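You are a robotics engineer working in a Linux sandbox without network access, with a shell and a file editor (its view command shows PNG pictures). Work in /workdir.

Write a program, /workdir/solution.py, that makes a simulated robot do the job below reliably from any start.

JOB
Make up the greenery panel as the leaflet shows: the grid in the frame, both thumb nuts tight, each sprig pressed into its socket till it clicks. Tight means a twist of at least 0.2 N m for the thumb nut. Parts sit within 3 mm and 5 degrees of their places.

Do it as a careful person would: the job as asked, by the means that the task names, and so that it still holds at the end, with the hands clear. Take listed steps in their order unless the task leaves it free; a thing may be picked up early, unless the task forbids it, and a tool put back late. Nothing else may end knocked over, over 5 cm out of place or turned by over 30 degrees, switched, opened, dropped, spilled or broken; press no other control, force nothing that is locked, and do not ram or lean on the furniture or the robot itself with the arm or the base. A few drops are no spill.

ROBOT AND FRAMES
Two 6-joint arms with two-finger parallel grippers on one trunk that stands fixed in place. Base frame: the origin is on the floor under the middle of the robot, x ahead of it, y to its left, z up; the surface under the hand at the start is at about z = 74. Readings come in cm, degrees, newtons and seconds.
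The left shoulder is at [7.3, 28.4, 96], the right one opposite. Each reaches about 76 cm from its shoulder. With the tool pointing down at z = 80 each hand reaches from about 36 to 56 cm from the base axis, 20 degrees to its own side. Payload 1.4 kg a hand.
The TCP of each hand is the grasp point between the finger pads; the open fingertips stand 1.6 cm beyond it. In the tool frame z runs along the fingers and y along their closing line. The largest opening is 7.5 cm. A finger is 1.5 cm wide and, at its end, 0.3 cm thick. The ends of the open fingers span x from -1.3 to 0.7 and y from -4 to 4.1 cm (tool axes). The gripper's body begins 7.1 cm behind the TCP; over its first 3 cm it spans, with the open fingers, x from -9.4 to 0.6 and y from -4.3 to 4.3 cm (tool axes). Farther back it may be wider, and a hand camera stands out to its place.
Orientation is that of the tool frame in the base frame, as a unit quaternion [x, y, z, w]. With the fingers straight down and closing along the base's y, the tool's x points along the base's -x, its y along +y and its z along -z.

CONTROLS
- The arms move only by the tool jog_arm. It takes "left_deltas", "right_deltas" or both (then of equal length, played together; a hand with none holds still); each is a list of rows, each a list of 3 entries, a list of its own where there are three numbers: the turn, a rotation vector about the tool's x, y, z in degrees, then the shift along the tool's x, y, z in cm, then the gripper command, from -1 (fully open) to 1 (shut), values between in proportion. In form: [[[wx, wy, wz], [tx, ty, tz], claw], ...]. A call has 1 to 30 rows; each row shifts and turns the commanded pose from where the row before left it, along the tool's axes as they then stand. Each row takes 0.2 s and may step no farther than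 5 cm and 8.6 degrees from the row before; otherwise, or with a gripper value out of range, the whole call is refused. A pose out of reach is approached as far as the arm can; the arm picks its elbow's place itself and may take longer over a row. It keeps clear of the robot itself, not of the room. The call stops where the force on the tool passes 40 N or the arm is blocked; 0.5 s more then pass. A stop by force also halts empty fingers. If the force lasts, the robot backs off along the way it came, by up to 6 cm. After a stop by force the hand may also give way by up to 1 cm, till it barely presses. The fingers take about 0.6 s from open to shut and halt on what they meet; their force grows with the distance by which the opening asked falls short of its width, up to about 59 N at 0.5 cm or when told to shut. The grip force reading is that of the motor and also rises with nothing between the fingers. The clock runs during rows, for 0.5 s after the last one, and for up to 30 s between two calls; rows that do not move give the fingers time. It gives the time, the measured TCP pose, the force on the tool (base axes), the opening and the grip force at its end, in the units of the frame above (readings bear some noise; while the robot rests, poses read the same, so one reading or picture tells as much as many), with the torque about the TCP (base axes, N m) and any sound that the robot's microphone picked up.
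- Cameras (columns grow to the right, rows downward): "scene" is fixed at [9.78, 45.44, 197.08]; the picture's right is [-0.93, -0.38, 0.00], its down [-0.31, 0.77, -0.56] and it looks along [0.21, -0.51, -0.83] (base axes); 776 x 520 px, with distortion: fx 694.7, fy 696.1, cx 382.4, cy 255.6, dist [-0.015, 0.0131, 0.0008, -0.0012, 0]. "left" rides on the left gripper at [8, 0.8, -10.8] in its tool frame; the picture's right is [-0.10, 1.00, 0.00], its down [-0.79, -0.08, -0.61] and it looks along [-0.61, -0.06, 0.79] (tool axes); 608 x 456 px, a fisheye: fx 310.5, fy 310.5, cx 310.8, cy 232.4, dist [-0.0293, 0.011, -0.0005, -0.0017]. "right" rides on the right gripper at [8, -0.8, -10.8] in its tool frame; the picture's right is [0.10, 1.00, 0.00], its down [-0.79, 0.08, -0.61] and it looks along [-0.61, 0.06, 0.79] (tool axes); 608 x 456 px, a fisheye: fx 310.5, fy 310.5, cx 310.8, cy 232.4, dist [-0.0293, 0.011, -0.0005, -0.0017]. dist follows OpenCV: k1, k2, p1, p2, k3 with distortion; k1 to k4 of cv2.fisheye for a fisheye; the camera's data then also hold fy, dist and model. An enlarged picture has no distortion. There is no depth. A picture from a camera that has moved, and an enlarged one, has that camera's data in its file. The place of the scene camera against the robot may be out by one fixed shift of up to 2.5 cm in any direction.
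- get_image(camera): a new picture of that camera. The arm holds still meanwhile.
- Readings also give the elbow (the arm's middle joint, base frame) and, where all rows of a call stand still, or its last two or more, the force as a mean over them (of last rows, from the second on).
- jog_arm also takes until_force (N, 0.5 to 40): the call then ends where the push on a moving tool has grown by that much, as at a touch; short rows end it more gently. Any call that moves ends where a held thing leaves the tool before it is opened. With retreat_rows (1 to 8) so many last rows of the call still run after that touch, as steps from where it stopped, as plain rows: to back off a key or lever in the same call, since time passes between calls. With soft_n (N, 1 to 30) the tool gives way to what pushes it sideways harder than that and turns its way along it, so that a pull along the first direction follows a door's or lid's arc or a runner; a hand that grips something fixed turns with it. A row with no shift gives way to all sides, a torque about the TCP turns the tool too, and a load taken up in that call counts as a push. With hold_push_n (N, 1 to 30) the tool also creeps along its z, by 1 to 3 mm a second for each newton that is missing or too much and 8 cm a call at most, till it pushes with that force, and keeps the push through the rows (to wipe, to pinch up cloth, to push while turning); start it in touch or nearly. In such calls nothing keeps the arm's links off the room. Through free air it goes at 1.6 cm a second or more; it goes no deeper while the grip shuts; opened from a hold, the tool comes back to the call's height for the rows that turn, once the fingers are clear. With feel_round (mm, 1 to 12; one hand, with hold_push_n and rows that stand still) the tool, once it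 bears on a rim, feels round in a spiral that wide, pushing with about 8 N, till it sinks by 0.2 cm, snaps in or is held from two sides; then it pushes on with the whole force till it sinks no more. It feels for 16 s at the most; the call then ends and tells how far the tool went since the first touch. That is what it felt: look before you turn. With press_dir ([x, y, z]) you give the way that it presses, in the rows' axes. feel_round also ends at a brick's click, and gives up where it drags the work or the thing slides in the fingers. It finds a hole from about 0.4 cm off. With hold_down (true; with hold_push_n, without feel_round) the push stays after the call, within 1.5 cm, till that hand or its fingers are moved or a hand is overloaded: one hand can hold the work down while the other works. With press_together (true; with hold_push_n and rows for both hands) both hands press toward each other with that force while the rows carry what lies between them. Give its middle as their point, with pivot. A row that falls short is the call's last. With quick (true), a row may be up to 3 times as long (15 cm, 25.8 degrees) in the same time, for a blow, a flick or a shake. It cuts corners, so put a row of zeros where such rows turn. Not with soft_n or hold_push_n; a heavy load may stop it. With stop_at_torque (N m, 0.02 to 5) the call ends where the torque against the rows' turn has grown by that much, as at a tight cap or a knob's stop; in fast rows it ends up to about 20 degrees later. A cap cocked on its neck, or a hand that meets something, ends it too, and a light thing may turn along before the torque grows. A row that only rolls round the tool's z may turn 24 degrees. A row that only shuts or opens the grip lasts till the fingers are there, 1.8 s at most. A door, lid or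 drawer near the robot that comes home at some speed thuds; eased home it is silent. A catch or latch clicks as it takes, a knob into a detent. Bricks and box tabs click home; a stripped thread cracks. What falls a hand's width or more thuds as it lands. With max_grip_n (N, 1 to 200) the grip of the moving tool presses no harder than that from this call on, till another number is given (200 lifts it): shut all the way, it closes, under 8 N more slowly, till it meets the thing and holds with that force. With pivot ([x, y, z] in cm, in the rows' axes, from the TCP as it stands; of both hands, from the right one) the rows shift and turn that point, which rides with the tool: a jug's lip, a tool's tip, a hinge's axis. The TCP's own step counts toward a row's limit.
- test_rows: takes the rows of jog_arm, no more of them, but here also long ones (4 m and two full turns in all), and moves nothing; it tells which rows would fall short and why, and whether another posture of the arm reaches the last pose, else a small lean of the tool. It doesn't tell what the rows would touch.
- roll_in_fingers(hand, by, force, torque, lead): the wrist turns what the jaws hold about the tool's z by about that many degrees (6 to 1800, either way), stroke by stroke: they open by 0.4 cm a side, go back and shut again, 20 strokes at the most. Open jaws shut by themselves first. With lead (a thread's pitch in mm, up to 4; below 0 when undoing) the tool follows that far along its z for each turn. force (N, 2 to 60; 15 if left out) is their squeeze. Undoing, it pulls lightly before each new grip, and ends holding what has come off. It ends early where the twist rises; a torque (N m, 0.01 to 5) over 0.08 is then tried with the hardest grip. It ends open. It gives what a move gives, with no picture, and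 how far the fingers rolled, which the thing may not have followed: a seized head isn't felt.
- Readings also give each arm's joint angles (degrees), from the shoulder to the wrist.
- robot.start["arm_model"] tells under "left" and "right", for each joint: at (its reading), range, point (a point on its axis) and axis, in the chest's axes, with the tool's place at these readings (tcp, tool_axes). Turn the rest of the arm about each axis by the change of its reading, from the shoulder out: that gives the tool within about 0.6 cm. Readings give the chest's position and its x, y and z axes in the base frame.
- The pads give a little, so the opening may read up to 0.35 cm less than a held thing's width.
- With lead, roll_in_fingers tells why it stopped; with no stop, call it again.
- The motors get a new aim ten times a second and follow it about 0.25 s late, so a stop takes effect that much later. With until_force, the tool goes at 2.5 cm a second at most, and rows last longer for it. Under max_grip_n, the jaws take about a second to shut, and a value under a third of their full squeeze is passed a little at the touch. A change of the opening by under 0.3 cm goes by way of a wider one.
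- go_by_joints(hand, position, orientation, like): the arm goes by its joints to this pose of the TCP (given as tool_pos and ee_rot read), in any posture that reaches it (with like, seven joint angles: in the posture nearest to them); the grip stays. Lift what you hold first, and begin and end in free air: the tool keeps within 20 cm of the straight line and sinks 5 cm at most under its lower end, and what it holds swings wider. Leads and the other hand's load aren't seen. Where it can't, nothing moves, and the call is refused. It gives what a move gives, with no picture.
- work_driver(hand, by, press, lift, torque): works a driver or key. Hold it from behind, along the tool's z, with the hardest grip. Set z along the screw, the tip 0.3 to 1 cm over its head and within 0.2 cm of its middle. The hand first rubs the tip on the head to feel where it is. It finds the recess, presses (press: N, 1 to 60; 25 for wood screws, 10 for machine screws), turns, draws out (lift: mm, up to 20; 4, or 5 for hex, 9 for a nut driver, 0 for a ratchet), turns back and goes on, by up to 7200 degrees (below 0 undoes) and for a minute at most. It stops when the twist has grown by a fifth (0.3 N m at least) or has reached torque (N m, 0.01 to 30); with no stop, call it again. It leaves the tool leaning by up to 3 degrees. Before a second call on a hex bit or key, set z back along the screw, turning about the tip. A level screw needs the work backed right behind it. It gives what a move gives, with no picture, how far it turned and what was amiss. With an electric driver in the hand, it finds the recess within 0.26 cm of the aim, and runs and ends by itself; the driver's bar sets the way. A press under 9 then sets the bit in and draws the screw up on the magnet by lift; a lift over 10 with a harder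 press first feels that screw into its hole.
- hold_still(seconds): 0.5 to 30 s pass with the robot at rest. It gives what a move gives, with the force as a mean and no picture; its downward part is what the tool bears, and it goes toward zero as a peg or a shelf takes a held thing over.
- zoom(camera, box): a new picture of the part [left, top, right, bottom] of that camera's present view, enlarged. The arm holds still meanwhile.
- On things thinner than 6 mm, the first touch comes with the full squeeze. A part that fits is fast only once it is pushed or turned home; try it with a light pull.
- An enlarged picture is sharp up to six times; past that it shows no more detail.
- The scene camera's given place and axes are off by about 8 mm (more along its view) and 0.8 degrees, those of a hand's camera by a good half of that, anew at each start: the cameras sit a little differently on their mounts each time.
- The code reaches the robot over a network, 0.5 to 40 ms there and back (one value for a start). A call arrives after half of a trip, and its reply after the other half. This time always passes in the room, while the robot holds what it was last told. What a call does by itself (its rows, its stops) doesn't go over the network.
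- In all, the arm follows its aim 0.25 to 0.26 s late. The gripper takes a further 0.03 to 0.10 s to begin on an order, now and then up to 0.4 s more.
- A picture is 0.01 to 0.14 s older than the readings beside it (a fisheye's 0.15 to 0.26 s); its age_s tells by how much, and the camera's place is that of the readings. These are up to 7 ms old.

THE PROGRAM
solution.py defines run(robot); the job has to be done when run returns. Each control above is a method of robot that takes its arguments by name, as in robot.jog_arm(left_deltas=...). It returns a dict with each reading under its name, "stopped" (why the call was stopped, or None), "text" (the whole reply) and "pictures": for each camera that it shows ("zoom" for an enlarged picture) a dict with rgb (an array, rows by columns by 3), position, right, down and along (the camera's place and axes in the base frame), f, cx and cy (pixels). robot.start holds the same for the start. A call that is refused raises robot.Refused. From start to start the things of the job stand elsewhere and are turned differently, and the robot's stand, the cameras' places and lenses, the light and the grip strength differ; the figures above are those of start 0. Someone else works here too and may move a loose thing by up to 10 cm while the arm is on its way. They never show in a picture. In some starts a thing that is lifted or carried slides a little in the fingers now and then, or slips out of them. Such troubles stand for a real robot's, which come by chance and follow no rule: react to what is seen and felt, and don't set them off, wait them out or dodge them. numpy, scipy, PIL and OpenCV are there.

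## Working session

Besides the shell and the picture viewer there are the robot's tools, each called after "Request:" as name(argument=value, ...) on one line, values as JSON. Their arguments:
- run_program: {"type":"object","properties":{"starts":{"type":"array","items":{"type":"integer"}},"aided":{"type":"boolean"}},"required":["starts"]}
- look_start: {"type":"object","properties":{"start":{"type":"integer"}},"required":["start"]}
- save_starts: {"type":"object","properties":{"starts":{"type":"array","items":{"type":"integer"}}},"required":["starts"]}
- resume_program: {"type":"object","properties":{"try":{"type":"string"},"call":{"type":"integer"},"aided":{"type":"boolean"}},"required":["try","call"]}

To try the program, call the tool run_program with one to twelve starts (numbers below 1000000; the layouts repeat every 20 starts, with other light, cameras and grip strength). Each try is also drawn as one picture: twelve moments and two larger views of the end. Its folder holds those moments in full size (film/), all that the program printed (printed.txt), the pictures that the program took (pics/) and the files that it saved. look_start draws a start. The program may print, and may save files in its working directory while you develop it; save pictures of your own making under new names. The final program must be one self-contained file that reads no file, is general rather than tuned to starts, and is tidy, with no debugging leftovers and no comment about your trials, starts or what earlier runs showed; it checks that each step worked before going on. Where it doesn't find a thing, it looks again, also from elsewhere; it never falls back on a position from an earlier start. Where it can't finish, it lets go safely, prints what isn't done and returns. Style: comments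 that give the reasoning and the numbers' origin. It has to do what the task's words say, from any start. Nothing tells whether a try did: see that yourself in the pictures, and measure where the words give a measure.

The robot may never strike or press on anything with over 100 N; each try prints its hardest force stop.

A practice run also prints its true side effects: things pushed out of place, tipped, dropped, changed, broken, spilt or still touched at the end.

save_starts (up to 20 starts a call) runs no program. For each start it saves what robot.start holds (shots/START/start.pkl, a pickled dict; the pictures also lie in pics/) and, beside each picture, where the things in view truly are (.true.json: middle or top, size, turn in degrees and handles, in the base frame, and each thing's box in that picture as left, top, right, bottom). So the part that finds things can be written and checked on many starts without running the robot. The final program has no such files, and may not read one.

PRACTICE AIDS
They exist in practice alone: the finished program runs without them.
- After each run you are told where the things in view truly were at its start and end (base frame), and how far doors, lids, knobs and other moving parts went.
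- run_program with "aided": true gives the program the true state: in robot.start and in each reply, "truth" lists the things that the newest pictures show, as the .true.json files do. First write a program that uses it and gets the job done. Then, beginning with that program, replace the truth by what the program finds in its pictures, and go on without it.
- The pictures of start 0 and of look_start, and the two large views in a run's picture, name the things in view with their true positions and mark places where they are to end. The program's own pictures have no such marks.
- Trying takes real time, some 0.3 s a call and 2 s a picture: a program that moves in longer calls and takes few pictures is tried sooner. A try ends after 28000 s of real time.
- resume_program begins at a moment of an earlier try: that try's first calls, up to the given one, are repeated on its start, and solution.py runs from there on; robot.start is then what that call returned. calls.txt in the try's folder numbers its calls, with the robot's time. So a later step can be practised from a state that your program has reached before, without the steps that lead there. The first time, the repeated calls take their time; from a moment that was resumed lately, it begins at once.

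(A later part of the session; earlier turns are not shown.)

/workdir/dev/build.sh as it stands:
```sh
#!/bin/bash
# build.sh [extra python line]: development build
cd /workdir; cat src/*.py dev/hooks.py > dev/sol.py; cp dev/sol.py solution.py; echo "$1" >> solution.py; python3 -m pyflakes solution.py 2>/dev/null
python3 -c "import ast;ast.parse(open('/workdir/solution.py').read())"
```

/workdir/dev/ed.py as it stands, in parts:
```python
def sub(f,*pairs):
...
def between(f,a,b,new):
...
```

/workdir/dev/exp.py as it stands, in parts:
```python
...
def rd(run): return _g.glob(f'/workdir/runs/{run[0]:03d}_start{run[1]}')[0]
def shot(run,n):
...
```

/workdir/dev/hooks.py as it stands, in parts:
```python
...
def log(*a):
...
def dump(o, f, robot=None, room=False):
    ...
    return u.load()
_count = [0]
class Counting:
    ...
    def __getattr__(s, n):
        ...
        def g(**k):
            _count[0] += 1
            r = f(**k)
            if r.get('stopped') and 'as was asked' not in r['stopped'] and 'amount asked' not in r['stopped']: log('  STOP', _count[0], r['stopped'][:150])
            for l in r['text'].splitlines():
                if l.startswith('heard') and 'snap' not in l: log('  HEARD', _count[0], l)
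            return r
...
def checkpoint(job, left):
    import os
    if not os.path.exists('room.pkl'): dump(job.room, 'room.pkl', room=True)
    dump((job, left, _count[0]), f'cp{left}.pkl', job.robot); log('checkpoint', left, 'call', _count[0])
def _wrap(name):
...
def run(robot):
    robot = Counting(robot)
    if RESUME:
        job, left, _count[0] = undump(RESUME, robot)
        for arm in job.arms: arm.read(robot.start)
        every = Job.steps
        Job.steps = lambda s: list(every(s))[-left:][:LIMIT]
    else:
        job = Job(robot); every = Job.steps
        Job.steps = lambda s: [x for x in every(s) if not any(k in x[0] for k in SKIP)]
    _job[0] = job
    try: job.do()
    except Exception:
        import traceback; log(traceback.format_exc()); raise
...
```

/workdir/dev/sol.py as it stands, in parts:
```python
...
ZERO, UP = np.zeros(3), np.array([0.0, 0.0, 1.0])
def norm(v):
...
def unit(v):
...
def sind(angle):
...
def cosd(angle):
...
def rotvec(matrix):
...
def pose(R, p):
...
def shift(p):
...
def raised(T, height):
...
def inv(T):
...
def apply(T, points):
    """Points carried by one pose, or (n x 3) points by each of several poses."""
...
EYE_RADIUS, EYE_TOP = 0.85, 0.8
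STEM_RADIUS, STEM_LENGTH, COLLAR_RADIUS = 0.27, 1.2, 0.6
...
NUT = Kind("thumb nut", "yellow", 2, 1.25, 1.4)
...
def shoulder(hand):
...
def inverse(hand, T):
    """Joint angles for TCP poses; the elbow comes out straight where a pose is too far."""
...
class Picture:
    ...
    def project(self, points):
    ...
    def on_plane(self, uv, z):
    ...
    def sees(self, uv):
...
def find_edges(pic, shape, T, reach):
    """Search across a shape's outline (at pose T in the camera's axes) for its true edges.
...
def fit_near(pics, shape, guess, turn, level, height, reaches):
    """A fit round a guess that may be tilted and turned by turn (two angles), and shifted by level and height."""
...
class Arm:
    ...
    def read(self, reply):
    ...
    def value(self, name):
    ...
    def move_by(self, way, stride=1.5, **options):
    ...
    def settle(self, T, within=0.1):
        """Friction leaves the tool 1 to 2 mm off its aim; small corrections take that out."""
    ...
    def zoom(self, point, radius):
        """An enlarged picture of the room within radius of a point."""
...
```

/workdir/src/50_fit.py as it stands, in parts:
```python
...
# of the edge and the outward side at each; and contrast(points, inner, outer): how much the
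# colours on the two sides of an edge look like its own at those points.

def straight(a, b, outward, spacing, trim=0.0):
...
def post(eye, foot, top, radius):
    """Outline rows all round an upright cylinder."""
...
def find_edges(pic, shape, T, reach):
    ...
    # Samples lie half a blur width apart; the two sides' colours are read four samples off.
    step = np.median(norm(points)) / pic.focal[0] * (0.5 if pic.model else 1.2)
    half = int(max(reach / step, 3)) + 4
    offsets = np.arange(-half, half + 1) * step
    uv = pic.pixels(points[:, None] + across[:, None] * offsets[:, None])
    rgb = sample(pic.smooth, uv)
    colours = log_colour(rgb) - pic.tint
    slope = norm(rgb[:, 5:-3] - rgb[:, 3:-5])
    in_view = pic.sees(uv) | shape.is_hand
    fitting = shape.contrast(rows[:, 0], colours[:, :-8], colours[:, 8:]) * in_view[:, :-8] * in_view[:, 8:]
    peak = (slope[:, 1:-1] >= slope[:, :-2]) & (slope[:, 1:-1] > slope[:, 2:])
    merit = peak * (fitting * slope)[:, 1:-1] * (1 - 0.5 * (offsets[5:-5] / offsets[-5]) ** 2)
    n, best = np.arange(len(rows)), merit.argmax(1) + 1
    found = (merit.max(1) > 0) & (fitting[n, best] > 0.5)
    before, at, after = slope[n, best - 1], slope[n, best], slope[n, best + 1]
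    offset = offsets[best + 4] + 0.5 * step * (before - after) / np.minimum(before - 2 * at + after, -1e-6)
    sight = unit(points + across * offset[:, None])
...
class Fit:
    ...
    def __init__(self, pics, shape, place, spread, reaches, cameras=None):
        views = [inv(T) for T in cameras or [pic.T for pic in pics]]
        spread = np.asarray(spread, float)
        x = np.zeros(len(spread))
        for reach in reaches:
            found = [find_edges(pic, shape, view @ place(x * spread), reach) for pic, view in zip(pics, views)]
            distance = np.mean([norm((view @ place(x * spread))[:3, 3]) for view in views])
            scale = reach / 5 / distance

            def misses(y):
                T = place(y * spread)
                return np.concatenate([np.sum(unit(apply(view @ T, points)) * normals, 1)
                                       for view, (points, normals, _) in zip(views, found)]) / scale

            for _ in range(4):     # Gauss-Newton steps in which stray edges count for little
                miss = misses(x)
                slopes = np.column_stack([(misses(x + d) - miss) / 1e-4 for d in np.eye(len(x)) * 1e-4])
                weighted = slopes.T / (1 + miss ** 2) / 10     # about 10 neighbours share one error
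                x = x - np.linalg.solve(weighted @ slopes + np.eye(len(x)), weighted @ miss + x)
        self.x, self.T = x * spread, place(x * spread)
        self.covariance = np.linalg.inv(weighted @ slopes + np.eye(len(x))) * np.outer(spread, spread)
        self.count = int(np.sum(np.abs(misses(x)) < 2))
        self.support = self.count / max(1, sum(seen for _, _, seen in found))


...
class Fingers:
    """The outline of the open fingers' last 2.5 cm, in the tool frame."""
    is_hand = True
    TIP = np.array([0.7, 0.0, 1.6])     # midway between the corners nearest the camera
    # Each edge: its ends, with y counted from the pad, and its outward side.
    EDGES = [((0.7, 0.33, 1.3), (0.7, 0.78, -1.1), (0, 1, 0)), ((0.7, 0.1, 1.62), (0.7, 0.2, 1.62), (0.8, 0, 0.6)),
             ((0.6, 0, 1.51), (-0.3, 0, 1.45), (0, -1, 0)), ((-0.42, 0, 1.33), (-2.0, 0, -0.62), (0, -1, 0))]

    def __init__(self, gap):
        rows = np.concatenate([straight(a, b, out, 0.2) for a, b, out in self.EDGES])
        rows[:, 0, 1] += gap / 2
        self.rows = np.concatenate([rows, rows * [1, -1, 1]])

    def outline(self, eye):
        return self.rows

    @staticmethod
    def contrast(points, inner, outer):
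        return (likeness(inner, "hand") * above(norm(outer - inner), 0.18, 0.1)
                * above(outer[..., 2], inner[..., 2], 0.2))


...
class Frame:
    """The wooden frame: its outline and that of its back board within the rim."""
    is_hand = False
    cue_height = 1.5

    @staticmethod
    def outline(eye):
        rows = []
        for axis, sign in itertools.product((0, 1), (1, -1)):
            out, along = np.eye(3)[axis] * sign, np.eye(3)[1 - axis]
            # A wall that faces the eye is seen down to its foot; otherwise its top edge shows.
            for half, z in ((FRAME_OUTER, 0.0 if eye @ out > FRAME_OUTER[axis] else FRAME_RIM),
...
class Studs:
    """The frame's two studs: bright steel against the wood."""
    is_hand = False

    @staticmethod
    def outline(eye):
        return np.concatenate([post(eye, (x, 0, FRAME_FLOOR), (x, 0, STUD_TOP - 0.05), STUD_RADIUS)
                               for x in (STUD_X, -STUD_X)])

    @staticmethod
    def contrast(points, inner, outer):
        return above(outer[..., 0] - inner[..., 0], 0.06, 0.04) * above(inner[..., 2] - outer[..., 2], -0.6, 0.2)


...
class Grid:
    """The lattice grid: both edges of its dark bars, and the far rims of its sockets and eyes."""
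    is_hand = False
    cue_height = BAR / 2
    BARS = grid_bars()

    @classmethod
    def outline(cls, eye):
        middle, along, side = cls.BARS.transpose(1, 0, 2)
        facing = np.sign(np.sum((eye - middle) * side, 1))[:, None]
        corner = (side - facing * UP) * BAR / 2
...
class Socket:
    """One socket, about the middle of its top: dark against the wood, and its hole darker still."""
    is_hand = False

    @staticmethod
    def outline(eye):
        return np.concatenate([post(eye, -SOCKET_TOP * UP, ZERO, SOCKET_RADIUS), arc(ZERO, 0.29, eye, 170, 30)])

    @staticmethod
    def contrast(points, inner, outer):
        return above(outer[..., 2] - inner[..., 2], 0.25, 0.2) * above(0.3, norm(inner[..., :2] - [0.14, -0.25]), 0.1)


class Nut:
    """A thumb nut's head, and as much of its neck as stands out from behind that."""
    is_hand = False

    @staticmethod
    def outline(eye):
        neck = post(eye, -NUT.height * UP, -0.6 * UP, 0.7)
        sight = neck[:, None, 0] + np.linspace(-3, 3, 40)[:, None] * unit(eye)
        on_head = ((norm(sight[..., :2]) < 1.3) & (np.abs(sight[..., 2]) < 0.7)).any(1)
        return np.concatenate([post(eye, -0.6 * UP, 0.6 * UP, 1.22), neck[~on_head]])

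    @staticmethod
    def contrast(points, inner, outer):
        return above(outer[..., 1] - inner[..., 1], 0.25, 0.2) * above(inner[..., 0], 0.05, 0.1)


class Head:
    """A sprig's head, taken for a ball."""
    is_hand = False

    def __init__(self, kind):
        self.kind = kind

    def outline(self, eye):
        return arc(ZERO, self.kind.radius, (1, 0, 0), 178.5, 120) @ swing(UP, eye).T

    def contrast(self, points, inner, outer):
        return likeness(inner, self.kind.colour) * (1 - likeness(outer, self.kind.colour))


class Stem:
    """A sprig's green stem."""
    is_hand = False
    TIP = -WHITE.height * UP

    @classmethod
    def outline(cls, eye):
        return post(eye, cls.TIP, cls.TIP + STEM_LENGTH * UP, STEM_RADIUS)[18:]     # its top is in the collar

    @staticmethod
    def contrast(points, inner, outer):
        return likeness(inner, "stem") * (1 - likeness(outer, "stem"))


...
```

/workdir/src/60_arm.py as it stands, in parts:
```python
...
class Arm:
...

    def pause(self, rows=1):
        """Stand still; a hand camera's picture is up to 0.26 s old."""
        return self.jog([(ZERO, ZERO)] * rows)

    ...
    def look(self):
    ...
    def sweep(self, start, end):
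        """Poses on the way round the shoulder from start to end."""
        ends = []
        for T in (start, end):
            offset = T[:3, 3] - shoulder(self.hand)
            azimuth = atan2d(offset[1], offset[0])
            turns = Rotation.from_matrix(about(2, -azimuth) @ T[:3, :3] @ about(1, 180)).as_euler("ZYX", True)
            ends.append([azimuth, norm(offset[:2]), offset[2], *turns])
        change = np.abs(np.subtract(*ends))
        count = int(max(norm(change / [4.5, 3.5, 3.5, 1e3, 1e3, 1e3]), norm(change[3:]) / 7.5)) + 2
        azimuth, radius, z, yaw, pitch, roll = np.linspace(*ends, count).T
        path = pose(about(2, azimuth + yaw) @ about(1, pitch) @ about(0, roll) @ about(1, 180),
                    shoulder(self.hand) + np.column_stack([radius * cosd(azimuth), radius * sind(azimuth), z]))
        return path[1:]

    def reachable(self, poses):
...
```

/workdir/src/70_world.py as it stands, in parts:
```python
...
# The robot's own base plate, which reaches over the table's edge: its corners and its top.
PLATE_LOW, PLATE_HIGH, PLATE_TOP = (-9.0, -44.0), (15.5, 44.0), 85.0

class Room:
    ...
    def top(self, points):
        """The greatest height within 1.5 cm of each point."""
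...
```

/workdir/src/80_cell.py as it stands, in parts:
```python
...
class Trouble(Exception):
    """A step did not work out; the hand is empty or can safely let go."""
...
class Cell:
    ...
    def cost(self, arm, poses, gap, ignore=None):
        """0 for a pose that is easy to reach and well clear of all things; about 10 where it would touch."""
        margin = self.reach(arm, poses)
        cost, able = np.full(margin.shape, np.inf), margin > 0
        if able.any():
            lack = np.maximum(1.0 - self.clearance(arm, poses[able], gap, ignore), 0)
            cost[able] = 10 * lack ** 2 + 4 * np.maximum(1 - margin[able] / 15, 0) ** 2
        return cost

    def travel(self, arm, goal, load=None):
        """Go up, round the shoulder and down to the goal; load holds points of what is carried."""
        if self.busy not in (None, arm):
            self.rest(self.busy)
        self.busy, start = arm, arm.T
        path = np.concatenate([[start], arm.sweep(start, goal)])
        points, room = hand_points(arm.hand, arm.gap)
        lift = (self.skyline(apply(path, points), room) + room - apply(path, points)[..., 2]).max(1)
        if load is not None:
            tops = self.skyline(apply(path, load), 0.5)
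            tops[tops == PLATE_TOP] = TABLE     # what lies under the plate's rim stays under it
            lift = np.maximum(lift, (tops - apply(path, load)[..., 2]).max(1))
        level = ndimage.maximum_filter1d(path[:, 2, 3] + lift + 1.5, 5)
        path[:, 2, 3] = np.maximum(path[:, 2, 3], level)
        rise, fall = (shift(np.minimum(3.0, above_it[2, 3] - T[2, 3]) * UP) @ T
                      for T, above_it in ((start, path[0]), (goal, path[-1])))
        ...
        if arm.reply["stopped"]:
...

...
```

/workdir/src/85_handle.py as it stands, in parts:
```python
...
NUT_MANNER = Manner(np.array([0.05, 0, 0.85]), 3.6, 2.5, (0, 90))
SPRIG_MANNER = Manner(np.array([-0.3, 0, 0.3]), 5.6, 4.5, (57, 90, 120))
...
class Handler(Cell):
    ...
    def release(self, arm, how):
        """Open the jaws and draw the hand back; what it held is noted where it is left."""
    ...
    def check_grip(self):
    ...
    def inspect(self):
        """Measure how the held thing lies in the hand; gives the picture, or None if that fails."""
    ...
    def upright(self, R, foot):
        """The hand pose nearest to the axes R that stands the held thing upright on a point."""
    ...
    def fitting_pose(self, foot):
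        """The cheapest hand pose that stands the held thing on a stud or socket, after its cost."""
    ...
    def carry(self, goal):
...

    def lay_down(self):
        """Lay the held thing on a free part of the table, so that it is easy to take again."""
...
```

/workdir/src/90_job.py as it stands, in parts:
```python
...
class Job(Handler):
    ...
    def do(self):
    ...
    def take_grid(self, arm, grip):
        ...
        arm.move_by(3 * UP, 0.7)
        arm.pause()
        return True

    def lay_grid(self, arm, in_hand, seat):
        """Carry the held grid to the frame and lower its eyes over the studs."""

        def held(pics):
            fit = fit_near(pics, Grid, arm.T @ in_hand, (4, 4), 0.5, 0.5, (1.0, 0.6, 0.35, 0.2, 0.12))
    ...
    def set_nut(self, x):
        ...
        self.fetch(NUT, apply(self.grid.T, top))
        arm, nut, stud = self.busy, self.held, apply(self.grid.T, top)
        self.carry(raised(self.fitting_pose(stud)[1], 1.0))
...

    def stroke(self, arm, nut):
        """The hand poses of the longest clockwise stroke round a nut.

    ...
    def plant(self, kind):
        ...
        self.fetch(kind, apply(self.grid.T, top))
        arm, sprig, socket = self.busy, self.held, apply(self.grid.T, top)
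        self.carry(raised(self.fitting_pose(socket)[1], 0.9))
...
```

Request:
run_program(starts=[24])

```text
start 24: the program ran to its end; ended at 6 s after 8 calls; force stops 0; side effects: none; picture: runs/017_start24/film.png
truly, at the start (base frame, cm): lattice grid middle [47.8, 20.0, 74.9], turned -2.0 degrees; thumb nut middle [27.7, 4.4, 75.0], turned -120.0 degrees; thumb nut middle [28.7, -15.1, 75.0], turned 155.0 degrees; boxwood sprig middle [32.1, -36.3, 77.1], turned -90.0 degrees; purple flower sprig middle [42.9, -29.7, 77.1], turned -90.0 degrees; yellow grass sprig middle [24.3, -38.0, 76.7], turned -32.0 degrees; boxwood sprig middle [48.3, -36.3, 77.1], turned -90.0 degrees; yellow grass sprig middle [31.9, -26.4, 76.7], turned 3.0 degrees; white flower sprig middle [23.5, -23.0, 76.7], turned -16.0 degrees; yellow grass sprig middle [57.0, -36.0, 76.7], turned 29.0 degrees; boxwood sprig middle [34.7, -45.3, 76.7], turned 178.0 degrees; yellow grass sprig middle [37.5, -36.3, 77.1], turned -90.0 degrees; purple flower sprig middle [46.5, -43.8, 76.7], turned -71.0 degrees; boxwood sprig middle [48.3, -29.7, 77.1], turned -90.0 degrees; sprig holder middle [40.2, -33.0, 74.8], turned -90.0 degrees; wall frame middle [44.2, -8.0, 75.3], turned -90.0 degrees
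truly, at the end (base frame, cm): lattice grid middle [47.8, 20.0, 74.9], turned -2.0 degrees; thumb nut middle [27.7, 4.4, 75.0], turned -120.0 degrees; thumb nut middle [28.7, -15.1, 75.0], turned 155.0 degrees; boxwood sprig middle [32.1, -36.3, 77.1], turned -90.0 degrees; purple flower sprig middle [42.9, -29.7, 77.1], turned -90.0 degrees; yellow grass sprig middle [24.3, -38.0, 76.7], turned -32.0 degrees; boxwood sprig middle [48.3, -36.3, 77.1], turned -90.0 degrees; yellow grass sprig middle [31.9, -26.4, 76.7], turned 3.0 degrees; white flower sprig middle [23.5, -23.0, 76.7], turned -16.0 degrees; yellow grass sprig middle [57.0, -36.0, 76.7], turned 29.0 degrees; boxwood sprig middle [34.7, -45.3, 76.7], turned 178.0 degrees; yellow grass sprig middle [37.5, -36.3, 77.1], turned -90.0 degrees; purple flower sprig middle [46.5, -43.8, 76.7], turned -71.0 degrees; boxwood sprig middle [48.3, -29.7, 77.1], turned -90.0 degrees; sprig holder middle [40.2, -33.0, 74.8], turned -90.0 degrees; wall frame middle [44.2, -8.0, 75.3], turned -90.0 degrees
ht hand would fall short: row 1, 2, 3, 4, 5, 6, 7, 8, 9, 10, 11, 12, 13, 14, 15, 16, 17, 18, 19, 20, 21, 22, 23, 24, 25, 26, 27, 28, 29, 30 (row 1: the arm would meet the robot's body; short by 1.3 cm and 6.0 degrees; no clear posture reaches the last pose from here; it does with the tool turned by [0.0, 15.0, 0.0] degrees about the base axes)
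['stopped', 'right hand would fall short', 'pictures']
right hand would fall short: row 1, 2, 3, 4, 5, 6, 7, 8, 9, 10, 11, 12, 13, 14, 15, 16, 17, 18, 19, 20, 21, 22, 23, 24, 25, 26, 27, 28, 29, 30 (row 1: joint 6 at its end (1 is at the shoulder); short by 0.4 cm and 6.0 degrees; no clear posture reaches the last pose from here)
right hand would fall short: row 17, 18, 19, 20, 21, 22, 23, 24, 25, 26, 27, 28, 29, 30 (row 17: the arm would meet the robot's body; short by 0.6 cm and 0.0 degrees; no clear posture reaches the last pose from here; it does with the tool turned by [0.0, 15.0, 0.0] degrees about the base axes)
 t 3.1 p [ 24.15 -27.65  93.57] F [1.5, 0.1, 0.4] M [0.01, 0.02, 0.01] gap 7.51 0.1 | right hand out of reach, approached as far as the arm can: row 6 (row 6: the arm would meet the robot's body; short by 1.3 cm and 5.0 degrees) right joints allow a turn about the tool's z of: [120.0, 0.0]
 t 3.8 p [ 24.15 -27.65  93.56] F [1.1, -0.1, 1.2] M [-0.02, 0.03, 0.05] gap 7.51 0.0 | right hand out of reach, approached as far as the arm can: row 1 (row 1: the arm would meet the robot's body; short by 1.4 cm and 1.0 degrees) right joints allow a turn about the tool's z of: [120.0, 0.0]
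: [1.1, -0.1, 1.2]
right_moment: [-0.02, 0.03, 0.05]
right_finger_gap: 7.51
right_grasp_force: 0.0
right_joint angles: [8.6, -32.2, 0.0, 138.0, 51.7, 92.9, 5.8]
right_elbow: [-5.89, -31.79, 118.3]
right hand out of reach, approached as far as the arm can: row 1 (row 1: the arm would meet the robot's body; short by 1.4 cm and 1.0 degrees)
right joints allow a turn about the tool's z of: [120.0, 0.0]
chest position: [0.01, 0.0, 95.99]
chest axes: [[1.0, 0.0, 0.0], [0.0, 1.0, 0.0], [0.0, 0.0, 1.0]]
 t 4.5 p [ 24.15 -27.65  93.56] F [1.4, 0.7, 1.5] M [0.04, 0.02, 0.02] gap 7.51 0.0 | right hand out of reach, approached as far as the arm can: row 1 (row 1: the arm would meet the robot's body; short by 1.3 cm and 6.0 degrees) right joints allow a turn about the tool's z of: [120.0, 0.0]
 t 5.7 p [ 24.15 -27.65  93.56] F [0.88, 0.17, 0.68] M [-0.01, 0.04, 0.0] gap 7.51 0.1 | right joints allow a turn about the tool's z of: [120.0, 0.0]
```

```bash
cd /workdir; cat > solution.py <<'E'
import sys; sys.path.insert(0,'/workdir/dev')
from exp import *
def run(robot):
    p=shot((16,22),128); z=shot((16,22),127); arm=p.arm; arm.robot=robot; arm.read(robot.start); arm.lens=p
    H=p.H; fit=fit_near([p,z],Grid,p.grid.T,(.15,.3),.2,.06,(.5,.3,.2,.12)); stud=min((apply(fit.T,[x,0,1.8]) for x in (STUD_X,-STUD_X)),key=lambda s:norm(s-arm.T[:3,3]))
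    def st(tag): print(tag,apply(arm.T@H,-1.4*UP)-stud,(arm.T@H)[:2,2]*57,arm.value('wrist_force'),(arm.reply['stopped'] or '')[:20])
    print(arm.T[:3,0]); st('0'); R=arm.T[:3,:3]; T=pose(R,stud-R@apply(H,-1.4*UP))
    arm.settle(raised(T,.5),.06); st('hover')
    for k in range(8):
        arm.move_by(-.12*UP); st(k)
        if k in (1,3,7): arm.zoom(stud,2.5)
    arm.move_by(UP); arm.settle(raised(T,.5),.06); st('hover')
    for k in range(2): arm.move_by(-.9*UP,.2,until_force=4); st('uf')
    arm.zoom(stud,2.5)
E
```

```text
(no output)
```

Request:
resume_program(try="016_start22", call=128)

```text
start 22: the program crashed; ended at 173 s after 8 calls; force stops 0; side effects: green nut2 is still touched; picture: runs/018_start22/film.png
truly, at the start (base frame, cm): lattice grid middle [47.6, 14.5, 74.9], turned 4.0 degrees; thumb nut middle [25.6, -16.8, 75.0], turned 49.0 degrees; thumb nut middle [26.8, -30.5, 75.0], turned 127.0 degrees; boxwood sprig middle [34.9, -57.5, 76.7], turned 102.0 degrees; purple flower sprig middle [25.1, -59.4, 76.7], turned -110.0 degrees; yellow grass sprig middle [30.7, -23.5, 76.7], turned -174.0 degrees; boxwood sprig middle [58.2, -38.5, 76.7], turned -91.0 degrees; yellow grass sprig middle [22.5, -44.6, 76.7], turned -154.0 degrees; white flower sprig middle [36.4, -42.0, 76.7], turned 114.0 degrees; yellow grass sprig middle [57.6, -46.4, 76.7], turned -77.0 degrees; boxwood sprig middle [26.7, -51.3, 77.1], turned -90.0 degrees; yellow grass sprig middle [23.6, -36.6, 76.7], turned 12.0 degrees; purple flower sprig middle [47.9, -58.7, 76.7], turned 26.0 degrees; boxwood sprig middle [59.7, -52.9, 76.7], turned -4.0 degrees; sprig holder middle [40.2, -48.0, 74.8], turned -90.0 degrees; wall frame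 middle [44.2, -23.0, 75.3], turned -90.0 degrees
truly, at the end (base frame, cm): lattice grid middle [44.3, -23.0, 75.8], turned -90.0 degrees; thumb nut middle [25.6, -16.8, 75.0], turned 49.0 degrees; thumb nut middle [44.4, -34.3, 77.8], turned -154.0 degrees; boxwood sprig middle [34.9, -57.5, 76.7], turned 102.0 degrees; purple flower sprig middle [25.1, -59.4, 76.7], turned -110.0 degrees; yellow grass sprig middle [30.7, -23.5, 76.7], turned -174.0 degrees; boxwood sprig middle [58.2, -38.5, 76.7], turned -91.0 degrees; yellow grass sprig middle [22.5, -44.6, 76.7], turned -154.0 degrees; white flower sprig middle [36.4, -42.0, 76.7], turned 114.0 degrees; yellow grass sprig middle [57.6, -46.4, 76.7], turned -77.0 degrees; boxwood sprig middle [26.7, -51.3, 77.1], turned -90.0 degrees; yellow grass sprig middle [23.6, -36.6, 76.7], turned 12.0 degrees; purple flower sprig middle [47.9, -58.7, 76.7], turned 26.0 degrees; boxwood sprig middle [59.7, -52.9, 76.7], turned -4.0 degrees; wall frame middle [44.2, -23.0, 75.3], turned -90.0 degrees; sprig holder middle [40.2, -48.0, 74.8], turned -90.0 degrees
truly, parts that move: brown box lid flap turns from 90 (shut) to 0 (open) degrees: 0 at the start, 0 to 0 on the way, 0 at the end; brown box lid turns from 90 (shut) to 0 (open) degrees: 0 at the start, 0 to 0 on the way, 0 at the end; brown box back wall turns from 90 (shut) to 0 (open) degrees: -0 at the start, -0 to -0 on the way, -0 at the end; brown box right lid wing turns from 90 (shut) to 0 (open) degrees: 0 at the start, 0 to 0 on the way, 0 at the end; brown box right back ear turns from 90 (shut) to 0 (open) degrees: 0 at the start, 0 to 0 on the way, 0 at the end
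[-0.91  0.34 -0.23]
0 [-0.01  0.08  1.32] [0.54 0.37] [-0.5, 0.2, -0.5] 
hover [0.07 0.   0.48] [0.39 0.16] [-0.7, -0.4, -0.9] 
0 [-0.07  0.02  0.39] [0.64 0.23] [-2.0, 0.7, 0.2] 
1 [-0.14  0.04  0.31] [0.64 0.24] [-1.3, -0.2, 0.0] 
Traceback (most recent call last):
  File "solution.py", line 11, in run
    if k in (1,3,7): arm.zoom(stud,2.5)
                     ~~~~~~~~^^^^^^^^^^
  File "/workdir/dev/sol.py", line 1881, in g
    dump((q, a, J.in_hand, J.held, J.things, J.grid, J.frame), f'p/{_count[0]}.pkl', arm.robot); log(f'  #{_count[0]}', name)
                ^^^^^^^^^
AttributeError: 'NoneType' object has no attribute 'in_hand'
```

```bash
cd /workdir; python3 dev/mont.py view/a.png 4 400 1.5 runs/018_start22/pics/*zoom.png; sed -n 126,137p runs/016_start22/calls.txt | tr '\n' ';'
```

```text
126 167.7 s jog_arm;127 167.7 s zoom;128 167.7 s get_image;129 168.7 s jog_arm;130 169.4 s jog_arm;131 170.1 s jog_arm;132 170.8 s jog_arm;133 171.6 s jog_arm;134 172.7 s jog_arm;135 173.7 s jog_arm;136 174.4 s jog_arm;137 174.4 s zoom;
```

View /workdir/view/a.png

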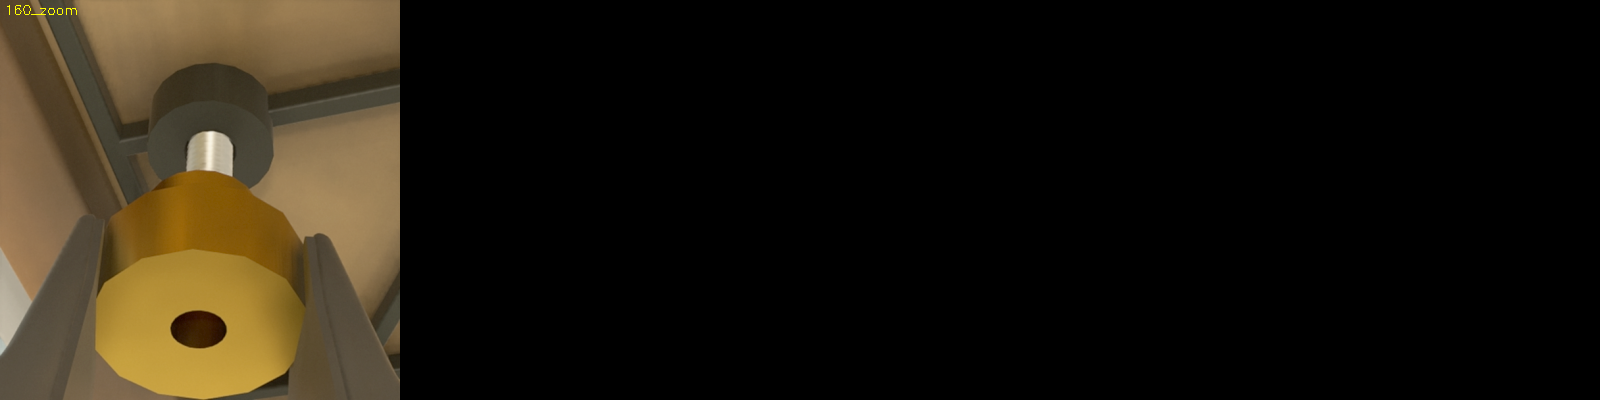

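```bash
cd /workdir/dev; cat >> exp.py <<'E'
import re
def logs(run): return open(rd(run)+'/log.txt').read()
E
cat > t8.py <<'E'
from exp import *
out=[]
for s in (21,22,24,25):
    L=logs((16,s))
    for m in list(re.finditer(r'#(\d+) zoom\n  #\d+ look\n  #(\d+) zoom\nlocated thumb.*\nplan.*\n  #(\d+) zoom\ntake.*\n  #(\d+) zoom\n',L))[:3]:
        P=[shot((16,s),int(n)) for n in m.groups()]
        f=fit_near(P,Nut,shift(P[-1].args[0]),(0,0),1,1,(.5,.3,.2,.15))
        E=[find_edges(p,Nut,inv(p.T)@f.T,.15) for p in P]
        def res(x):
            r=[]
            for p,(pts,nr,_) in zip(P,E):
                q=pts.copy(); neck=norm(q[:,:2])<1
                q[~neck]*=[x[3]/1.22,x[3]/1.22,x[4]/.6]; q[neck]*=[x[5]/.7,x[5]/.7,1]
                r.append(np.sum(apply(inv(p.T)@f.T,q+x[:3])*nr,1))
            return np.concatenate(r+[[.01*(x[5]-.7)]])
        r=least_squares(res,[0,0,0,1.22,.6,.7],loss='soft_l1',f_scale=.03); out.append(r.x); print(s,f.T[:3,3]+r.x[:3],r.x[3:].round(3).tolist(),np.median(abs(r.fun)).round(3))
print(np.median(out,0).round(3).tolist())
E
python3 t8.py
```

```text
21 [ 22.24 -45.56  75.52] [1.265, 0.569, 0.777] 0.024
21 [29.06 -1.97 75.51] [1.242, 0.599, 0.796] 0.033
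21 [29.22 -2.31 75.4 ] [1.24, 0.619, 0.735] 0.031
22 [ 27.02 -30.77  75.43] [1.273, 0.567, 0.771] 0.02
22 [28.7  -1.91 75.45] [1.253, 0.591, 0.816] 0.025
22 [29.14 -1.82 75.44] [1.247, 0.607, 0.767] 0.036
24 [28.32  4.05 75.42] [1.261, 0.57, 0.786] 0.027
24 [ 28.92 -15.49  75.43] [1.248, 0.604, 0.767] 0.029
24 [26.14 -4.63 75.43] [1.266, 0.576, 0.769] 0.02
25 [ 25.95 -12.85  75.45] [1.254, 0.583, 0.734] 0.03
25 [31.88 10.47 75.43] [1.252, 0.586, 0.82] 0.027
25 [31.58 10.37 75.44] [1.271, 0.556, 0.747] 0.017
[0.013, -0.004, 0.012, 1.254, 0.585, 0.77]
```

```bash
cd /workdir; cat > /tmp/e.py <<'E'
import sys; sys.path.insert(0,'/workdir/dev')
from ed import *
sub('50_fit.py','''# colours on the two sides of an edge look like its own at those points.
''','''# colours on the two sides of an edge look like its own at those points. Its swell is how much
# larger or smaller it may look all round, which must not be taken for nearer or farther.
''','''        spread = np.asarray(spread, float)
        x = np.zeros(len(spread))
''','''        spread = np.asarray(spread, float)
        x = np.zeros(len(spread) + 1)      # in units of spread; the last is the swell
''','place(x * spread)','place(x[:-1] * spread)','''                T = place(y * spread)
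                return np.concatenate([np.sum(unit(apply(view @ T, points)) * normals, 1)
''','''                T, swell = place(y[:-1] * spread), y[-1] * shape.swell
                return np.concatenate([np.sum(unit(apply(view @ T, points) + swell * normals) * normals, 1)
''','self.x, self.T = x * spread,','self.x, self.T = x[:-1] * spread,','np.eye(len(x))) * np.outer','np.eye(len(x)))[:-1, :-1] * np.outer',
'pic.sees(uv) | shape.is_hand','pic.sees(uv) | isinstance(shape, Fingers)','    is_hand = True\n','    swell = 0.0\n',
'''rim."""
    is_hand = False''','''rim."""
    swell = 0.0''','''against the wood."""
    is_hand = False''','''against the wood."""
    swell = 0.03''','''eyes."""
    is_hand = False''','''eyes."""
    swell = 0.02''','''darker still."""
    is_hand = False''','''darker still."""
    swell = 0.02''','''behind that."""
    is_hand = False''','''behind that."""
    swell = 0.01''','''ball."""
    is_hand = False''','''ball."""
    swell = 0.2''','''green stem."""
    is_hand = False''','''green stem."""
    swell = 0.02''','-0.6 * UP, 0.7)','-0.6 * UP, 0.76)','post(eye, -0.6 * UP, 0.6 * UP, 1.22)','post(eye, -0.59 * UP, 0.59 * UP, 1.255)')
sub('70_world.py','(15.5, 44.0), 85.0','(16.0, 44.0), 86.0')
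sub('60_arm.py','''    def pause(self''','''    def ease_down(self, T):
        """Sink toward T in short steps that also steer sideways; False if something bears against it.

        A step into something adds about 5 N, and at rest friction shows as up to 3 N.
        """
        unloaded = np.clip(self.value("wrist_force")[2], -3, 3)
        for _ in range(14):
            off = (T - self.T)[:3, 3]
            if off[2] > -0.05:
                return True
            self.move_by([0.6 * off[0], 0.6 * off[1], -0.16])
            if self.value("wrist_force")[2] - unloaded > 6:
                break
        return False

    def pause(self''','''        return path[1:]
''','''        outward = np.column_stack([cosd(azimuth), sind(azimuth), 0 * z])
        for _ in range(4):
            path[:, :3, 3] += outward * np.maximum(1.5 - self.foot_clearance(path), 0)[:, None]
        return path

    def foot_clearance(self, poses):
        """How far the camera is from where the robot stops it, 11 cm from the axis of the arm's own foot."""
        return norm((poses @ [9.0, 0, -12.8, 1])[..., :2] - shoulder(self.hand)[:2]) - 11

    def is_at(self, T):
        off = inv(self.T) @ T
        return norm(off[:3, 3]) < 1.2 and norm(rotvec(off[:3, :3])) < 4
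''')
sub('80_cell.py','np.inf), margin > 0','np.inf), (margin > 0) & (arm.foot_clearance(poses) > 1.5)',
'path = np.concatenate([[start], arm.sweep(start, goal)])','path = np.concatenate([[start], arm.sweep(start, goal), [goal]])',
'''        arm.pause()

    def skyline''','''        arm.pause()
        if not arm.is_at(goal):
            log('SHORT', goal[:3, 3], arm.T[:3, 3], arm.q, inverse(arm.hand, goal))
            arm.move_by(4 * unit((arm.T[:3, 3] - shoulder(arm.hand)) * [1, 1, 0]) * (arm.foot_clearance(arm.T) < 3) + UP)
            raise Trouble(f"the {arm.hand} hand did not get to its place")

    def skyline''')
between('90_job.py','''        arm, nut, stud = self.busy, self.held, apply''','    def stroke','''        arm, nut = self.busy, self.held

        def find_stud(zoom, _):
            fit = fit_near([arm.look(), zoom], Grid, self.grid.T, (0.15, 0.3), 0.2, 0.06, (0.5, 0.3, 0.2, 0.12))
            log(' grid', fit.count, fit.support, fit.x)
            return apply(fit.T, top)

        stud = self.mate(apply(self.grid.T, top), find_stud, 0.24)
        self.release(arm, NUT_MANNER._replace(hover=0))
        nut.fitted, nut.axis, nut.centre = True, UP, stud + (EYE_TOP + NUT.height - top[2]) * UP
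        return nut

''')
between('90_job.py','''        arm, sprig, socket = self.busy''','def run(','''        arm, sprig = self.busy, self.held

        def find_socket(zoom, near):
            fit = fit_near([zoom], Socket, shift(near), (0, 0), 0.25, 0.04, (0.5, 0.3, 0.15, 0.1))
            log(' socket', fit.count, fit.support, fit.x[3:])
            return fit.T[:3, 3] if fit.support > 0.35 else near

        socket = self.mate(apply(self.grid.T, top), find_socket, 0.5)
        arm.heard, home = "", self.upright(arm.T[:3, :3], socket - STEM_LENGTH * UP)
        for force in (10, 12):     # it clicks at about 7 N
            arm.move_by((home[2, 3] - arm.T[2, 3] - 0.4) * UP, 0.2, until_force=force)
            log(' press', (arm.T - home)[:3, 3], arm.value('wrist_force'), arm.heard)
            if "snap" in arm.heard:
                sprig.fitted = True
                self.release(arm, SPRIG_MANNER._replace(opening=5.2))
                return
        arm.move_by(2 * UP, 0.5)
        raise Trouble(f"the {kind.name} does not click")


''')
sub('85_handle.py','''    def lay_down(self):''','''    def mate(self, target, find, depth):
        """Bring the held thing's foot onto a stud or into a socket, till it has sunk by depth.

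        That needs it within 0.2 cm, so find(picture, target) measures the target in the same
        picture as the thing. Gives the target as last measured.
        """
        arm = self.busy
        self.carry(raised(self.fitting_pose(target)[1], 0.9))
        for attempt in range(6):
            zoom = self.inspect()
            if not zoom:
                break
            target = find(zoom, target)
            if attempt:
                # It bears on the rim, which tells how far along the line of sight its foot is.
                foot = apply(arm.T @ self.in_hand, -self.held.kind.height * UP)
                if abs(foot[2] - target[2]) < 0.5:
                    self.in_hand[:3, 3] += (zoom.on_plane(zoom.project(foot), target[2] - 0.05) - foot) @ arm.T[:3, :3]
                log(' RIM', foot - target, apply(arm.T @ self.in_hand, -self.held.kind.height * UP) - target)
                arm.move_by(0.8 * UP)
            T = self.upright(arm.T[:3, :3], target)
            arm.settle(raised(T, 0.55))
            arm.ease_down(raised(T, -0.65))
            log(' sunk', (arm.T - T)[:3, 3], arm.value('wrist_force'))
            self.check_grip()
            if T[2, 3] - arm.T[2, 3] > depth:
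                return target
        raise Trouble(f"the {self.held.kind.name} does not go into place")

    def lay_down(self):''')
E
python3 /tmp/e.py; python3 - <<'E'
f='/workdir/dev/hooks.py'; s=open(f).read()
s=s.replace("""            _count[0] += 1
""","""            _count[0] += 1
            if _count[0] - _last[0] > STEP_CALLS: log('ABORT'); raise Abort
""").replace("_count = [0]","_count = [0]; _last = [0]; STEP_CALLS = 260\nclass Abort(BaseException): pass").replace("""    dump((job, left, _count""","""    _last[0] = _count[0]
    dump((job, left, _count""").replace("""    try: job.do()
""","""    _last[0] = _count[0]
    try: job.do()
    except Abort: print('aborted')
""").replace("if l.startswith('heard') and 'snap' not in l: log('  HEARD', _count[0], l)","if l.startswith('heard') and 'snap' not in l or 'out of reach' in l: log('  NOTE', _count[0], l[:220])")
open(f,'w').write(s)
E
dev/build.sh "SKIP=('second',)"
```

```text
(no output)
```

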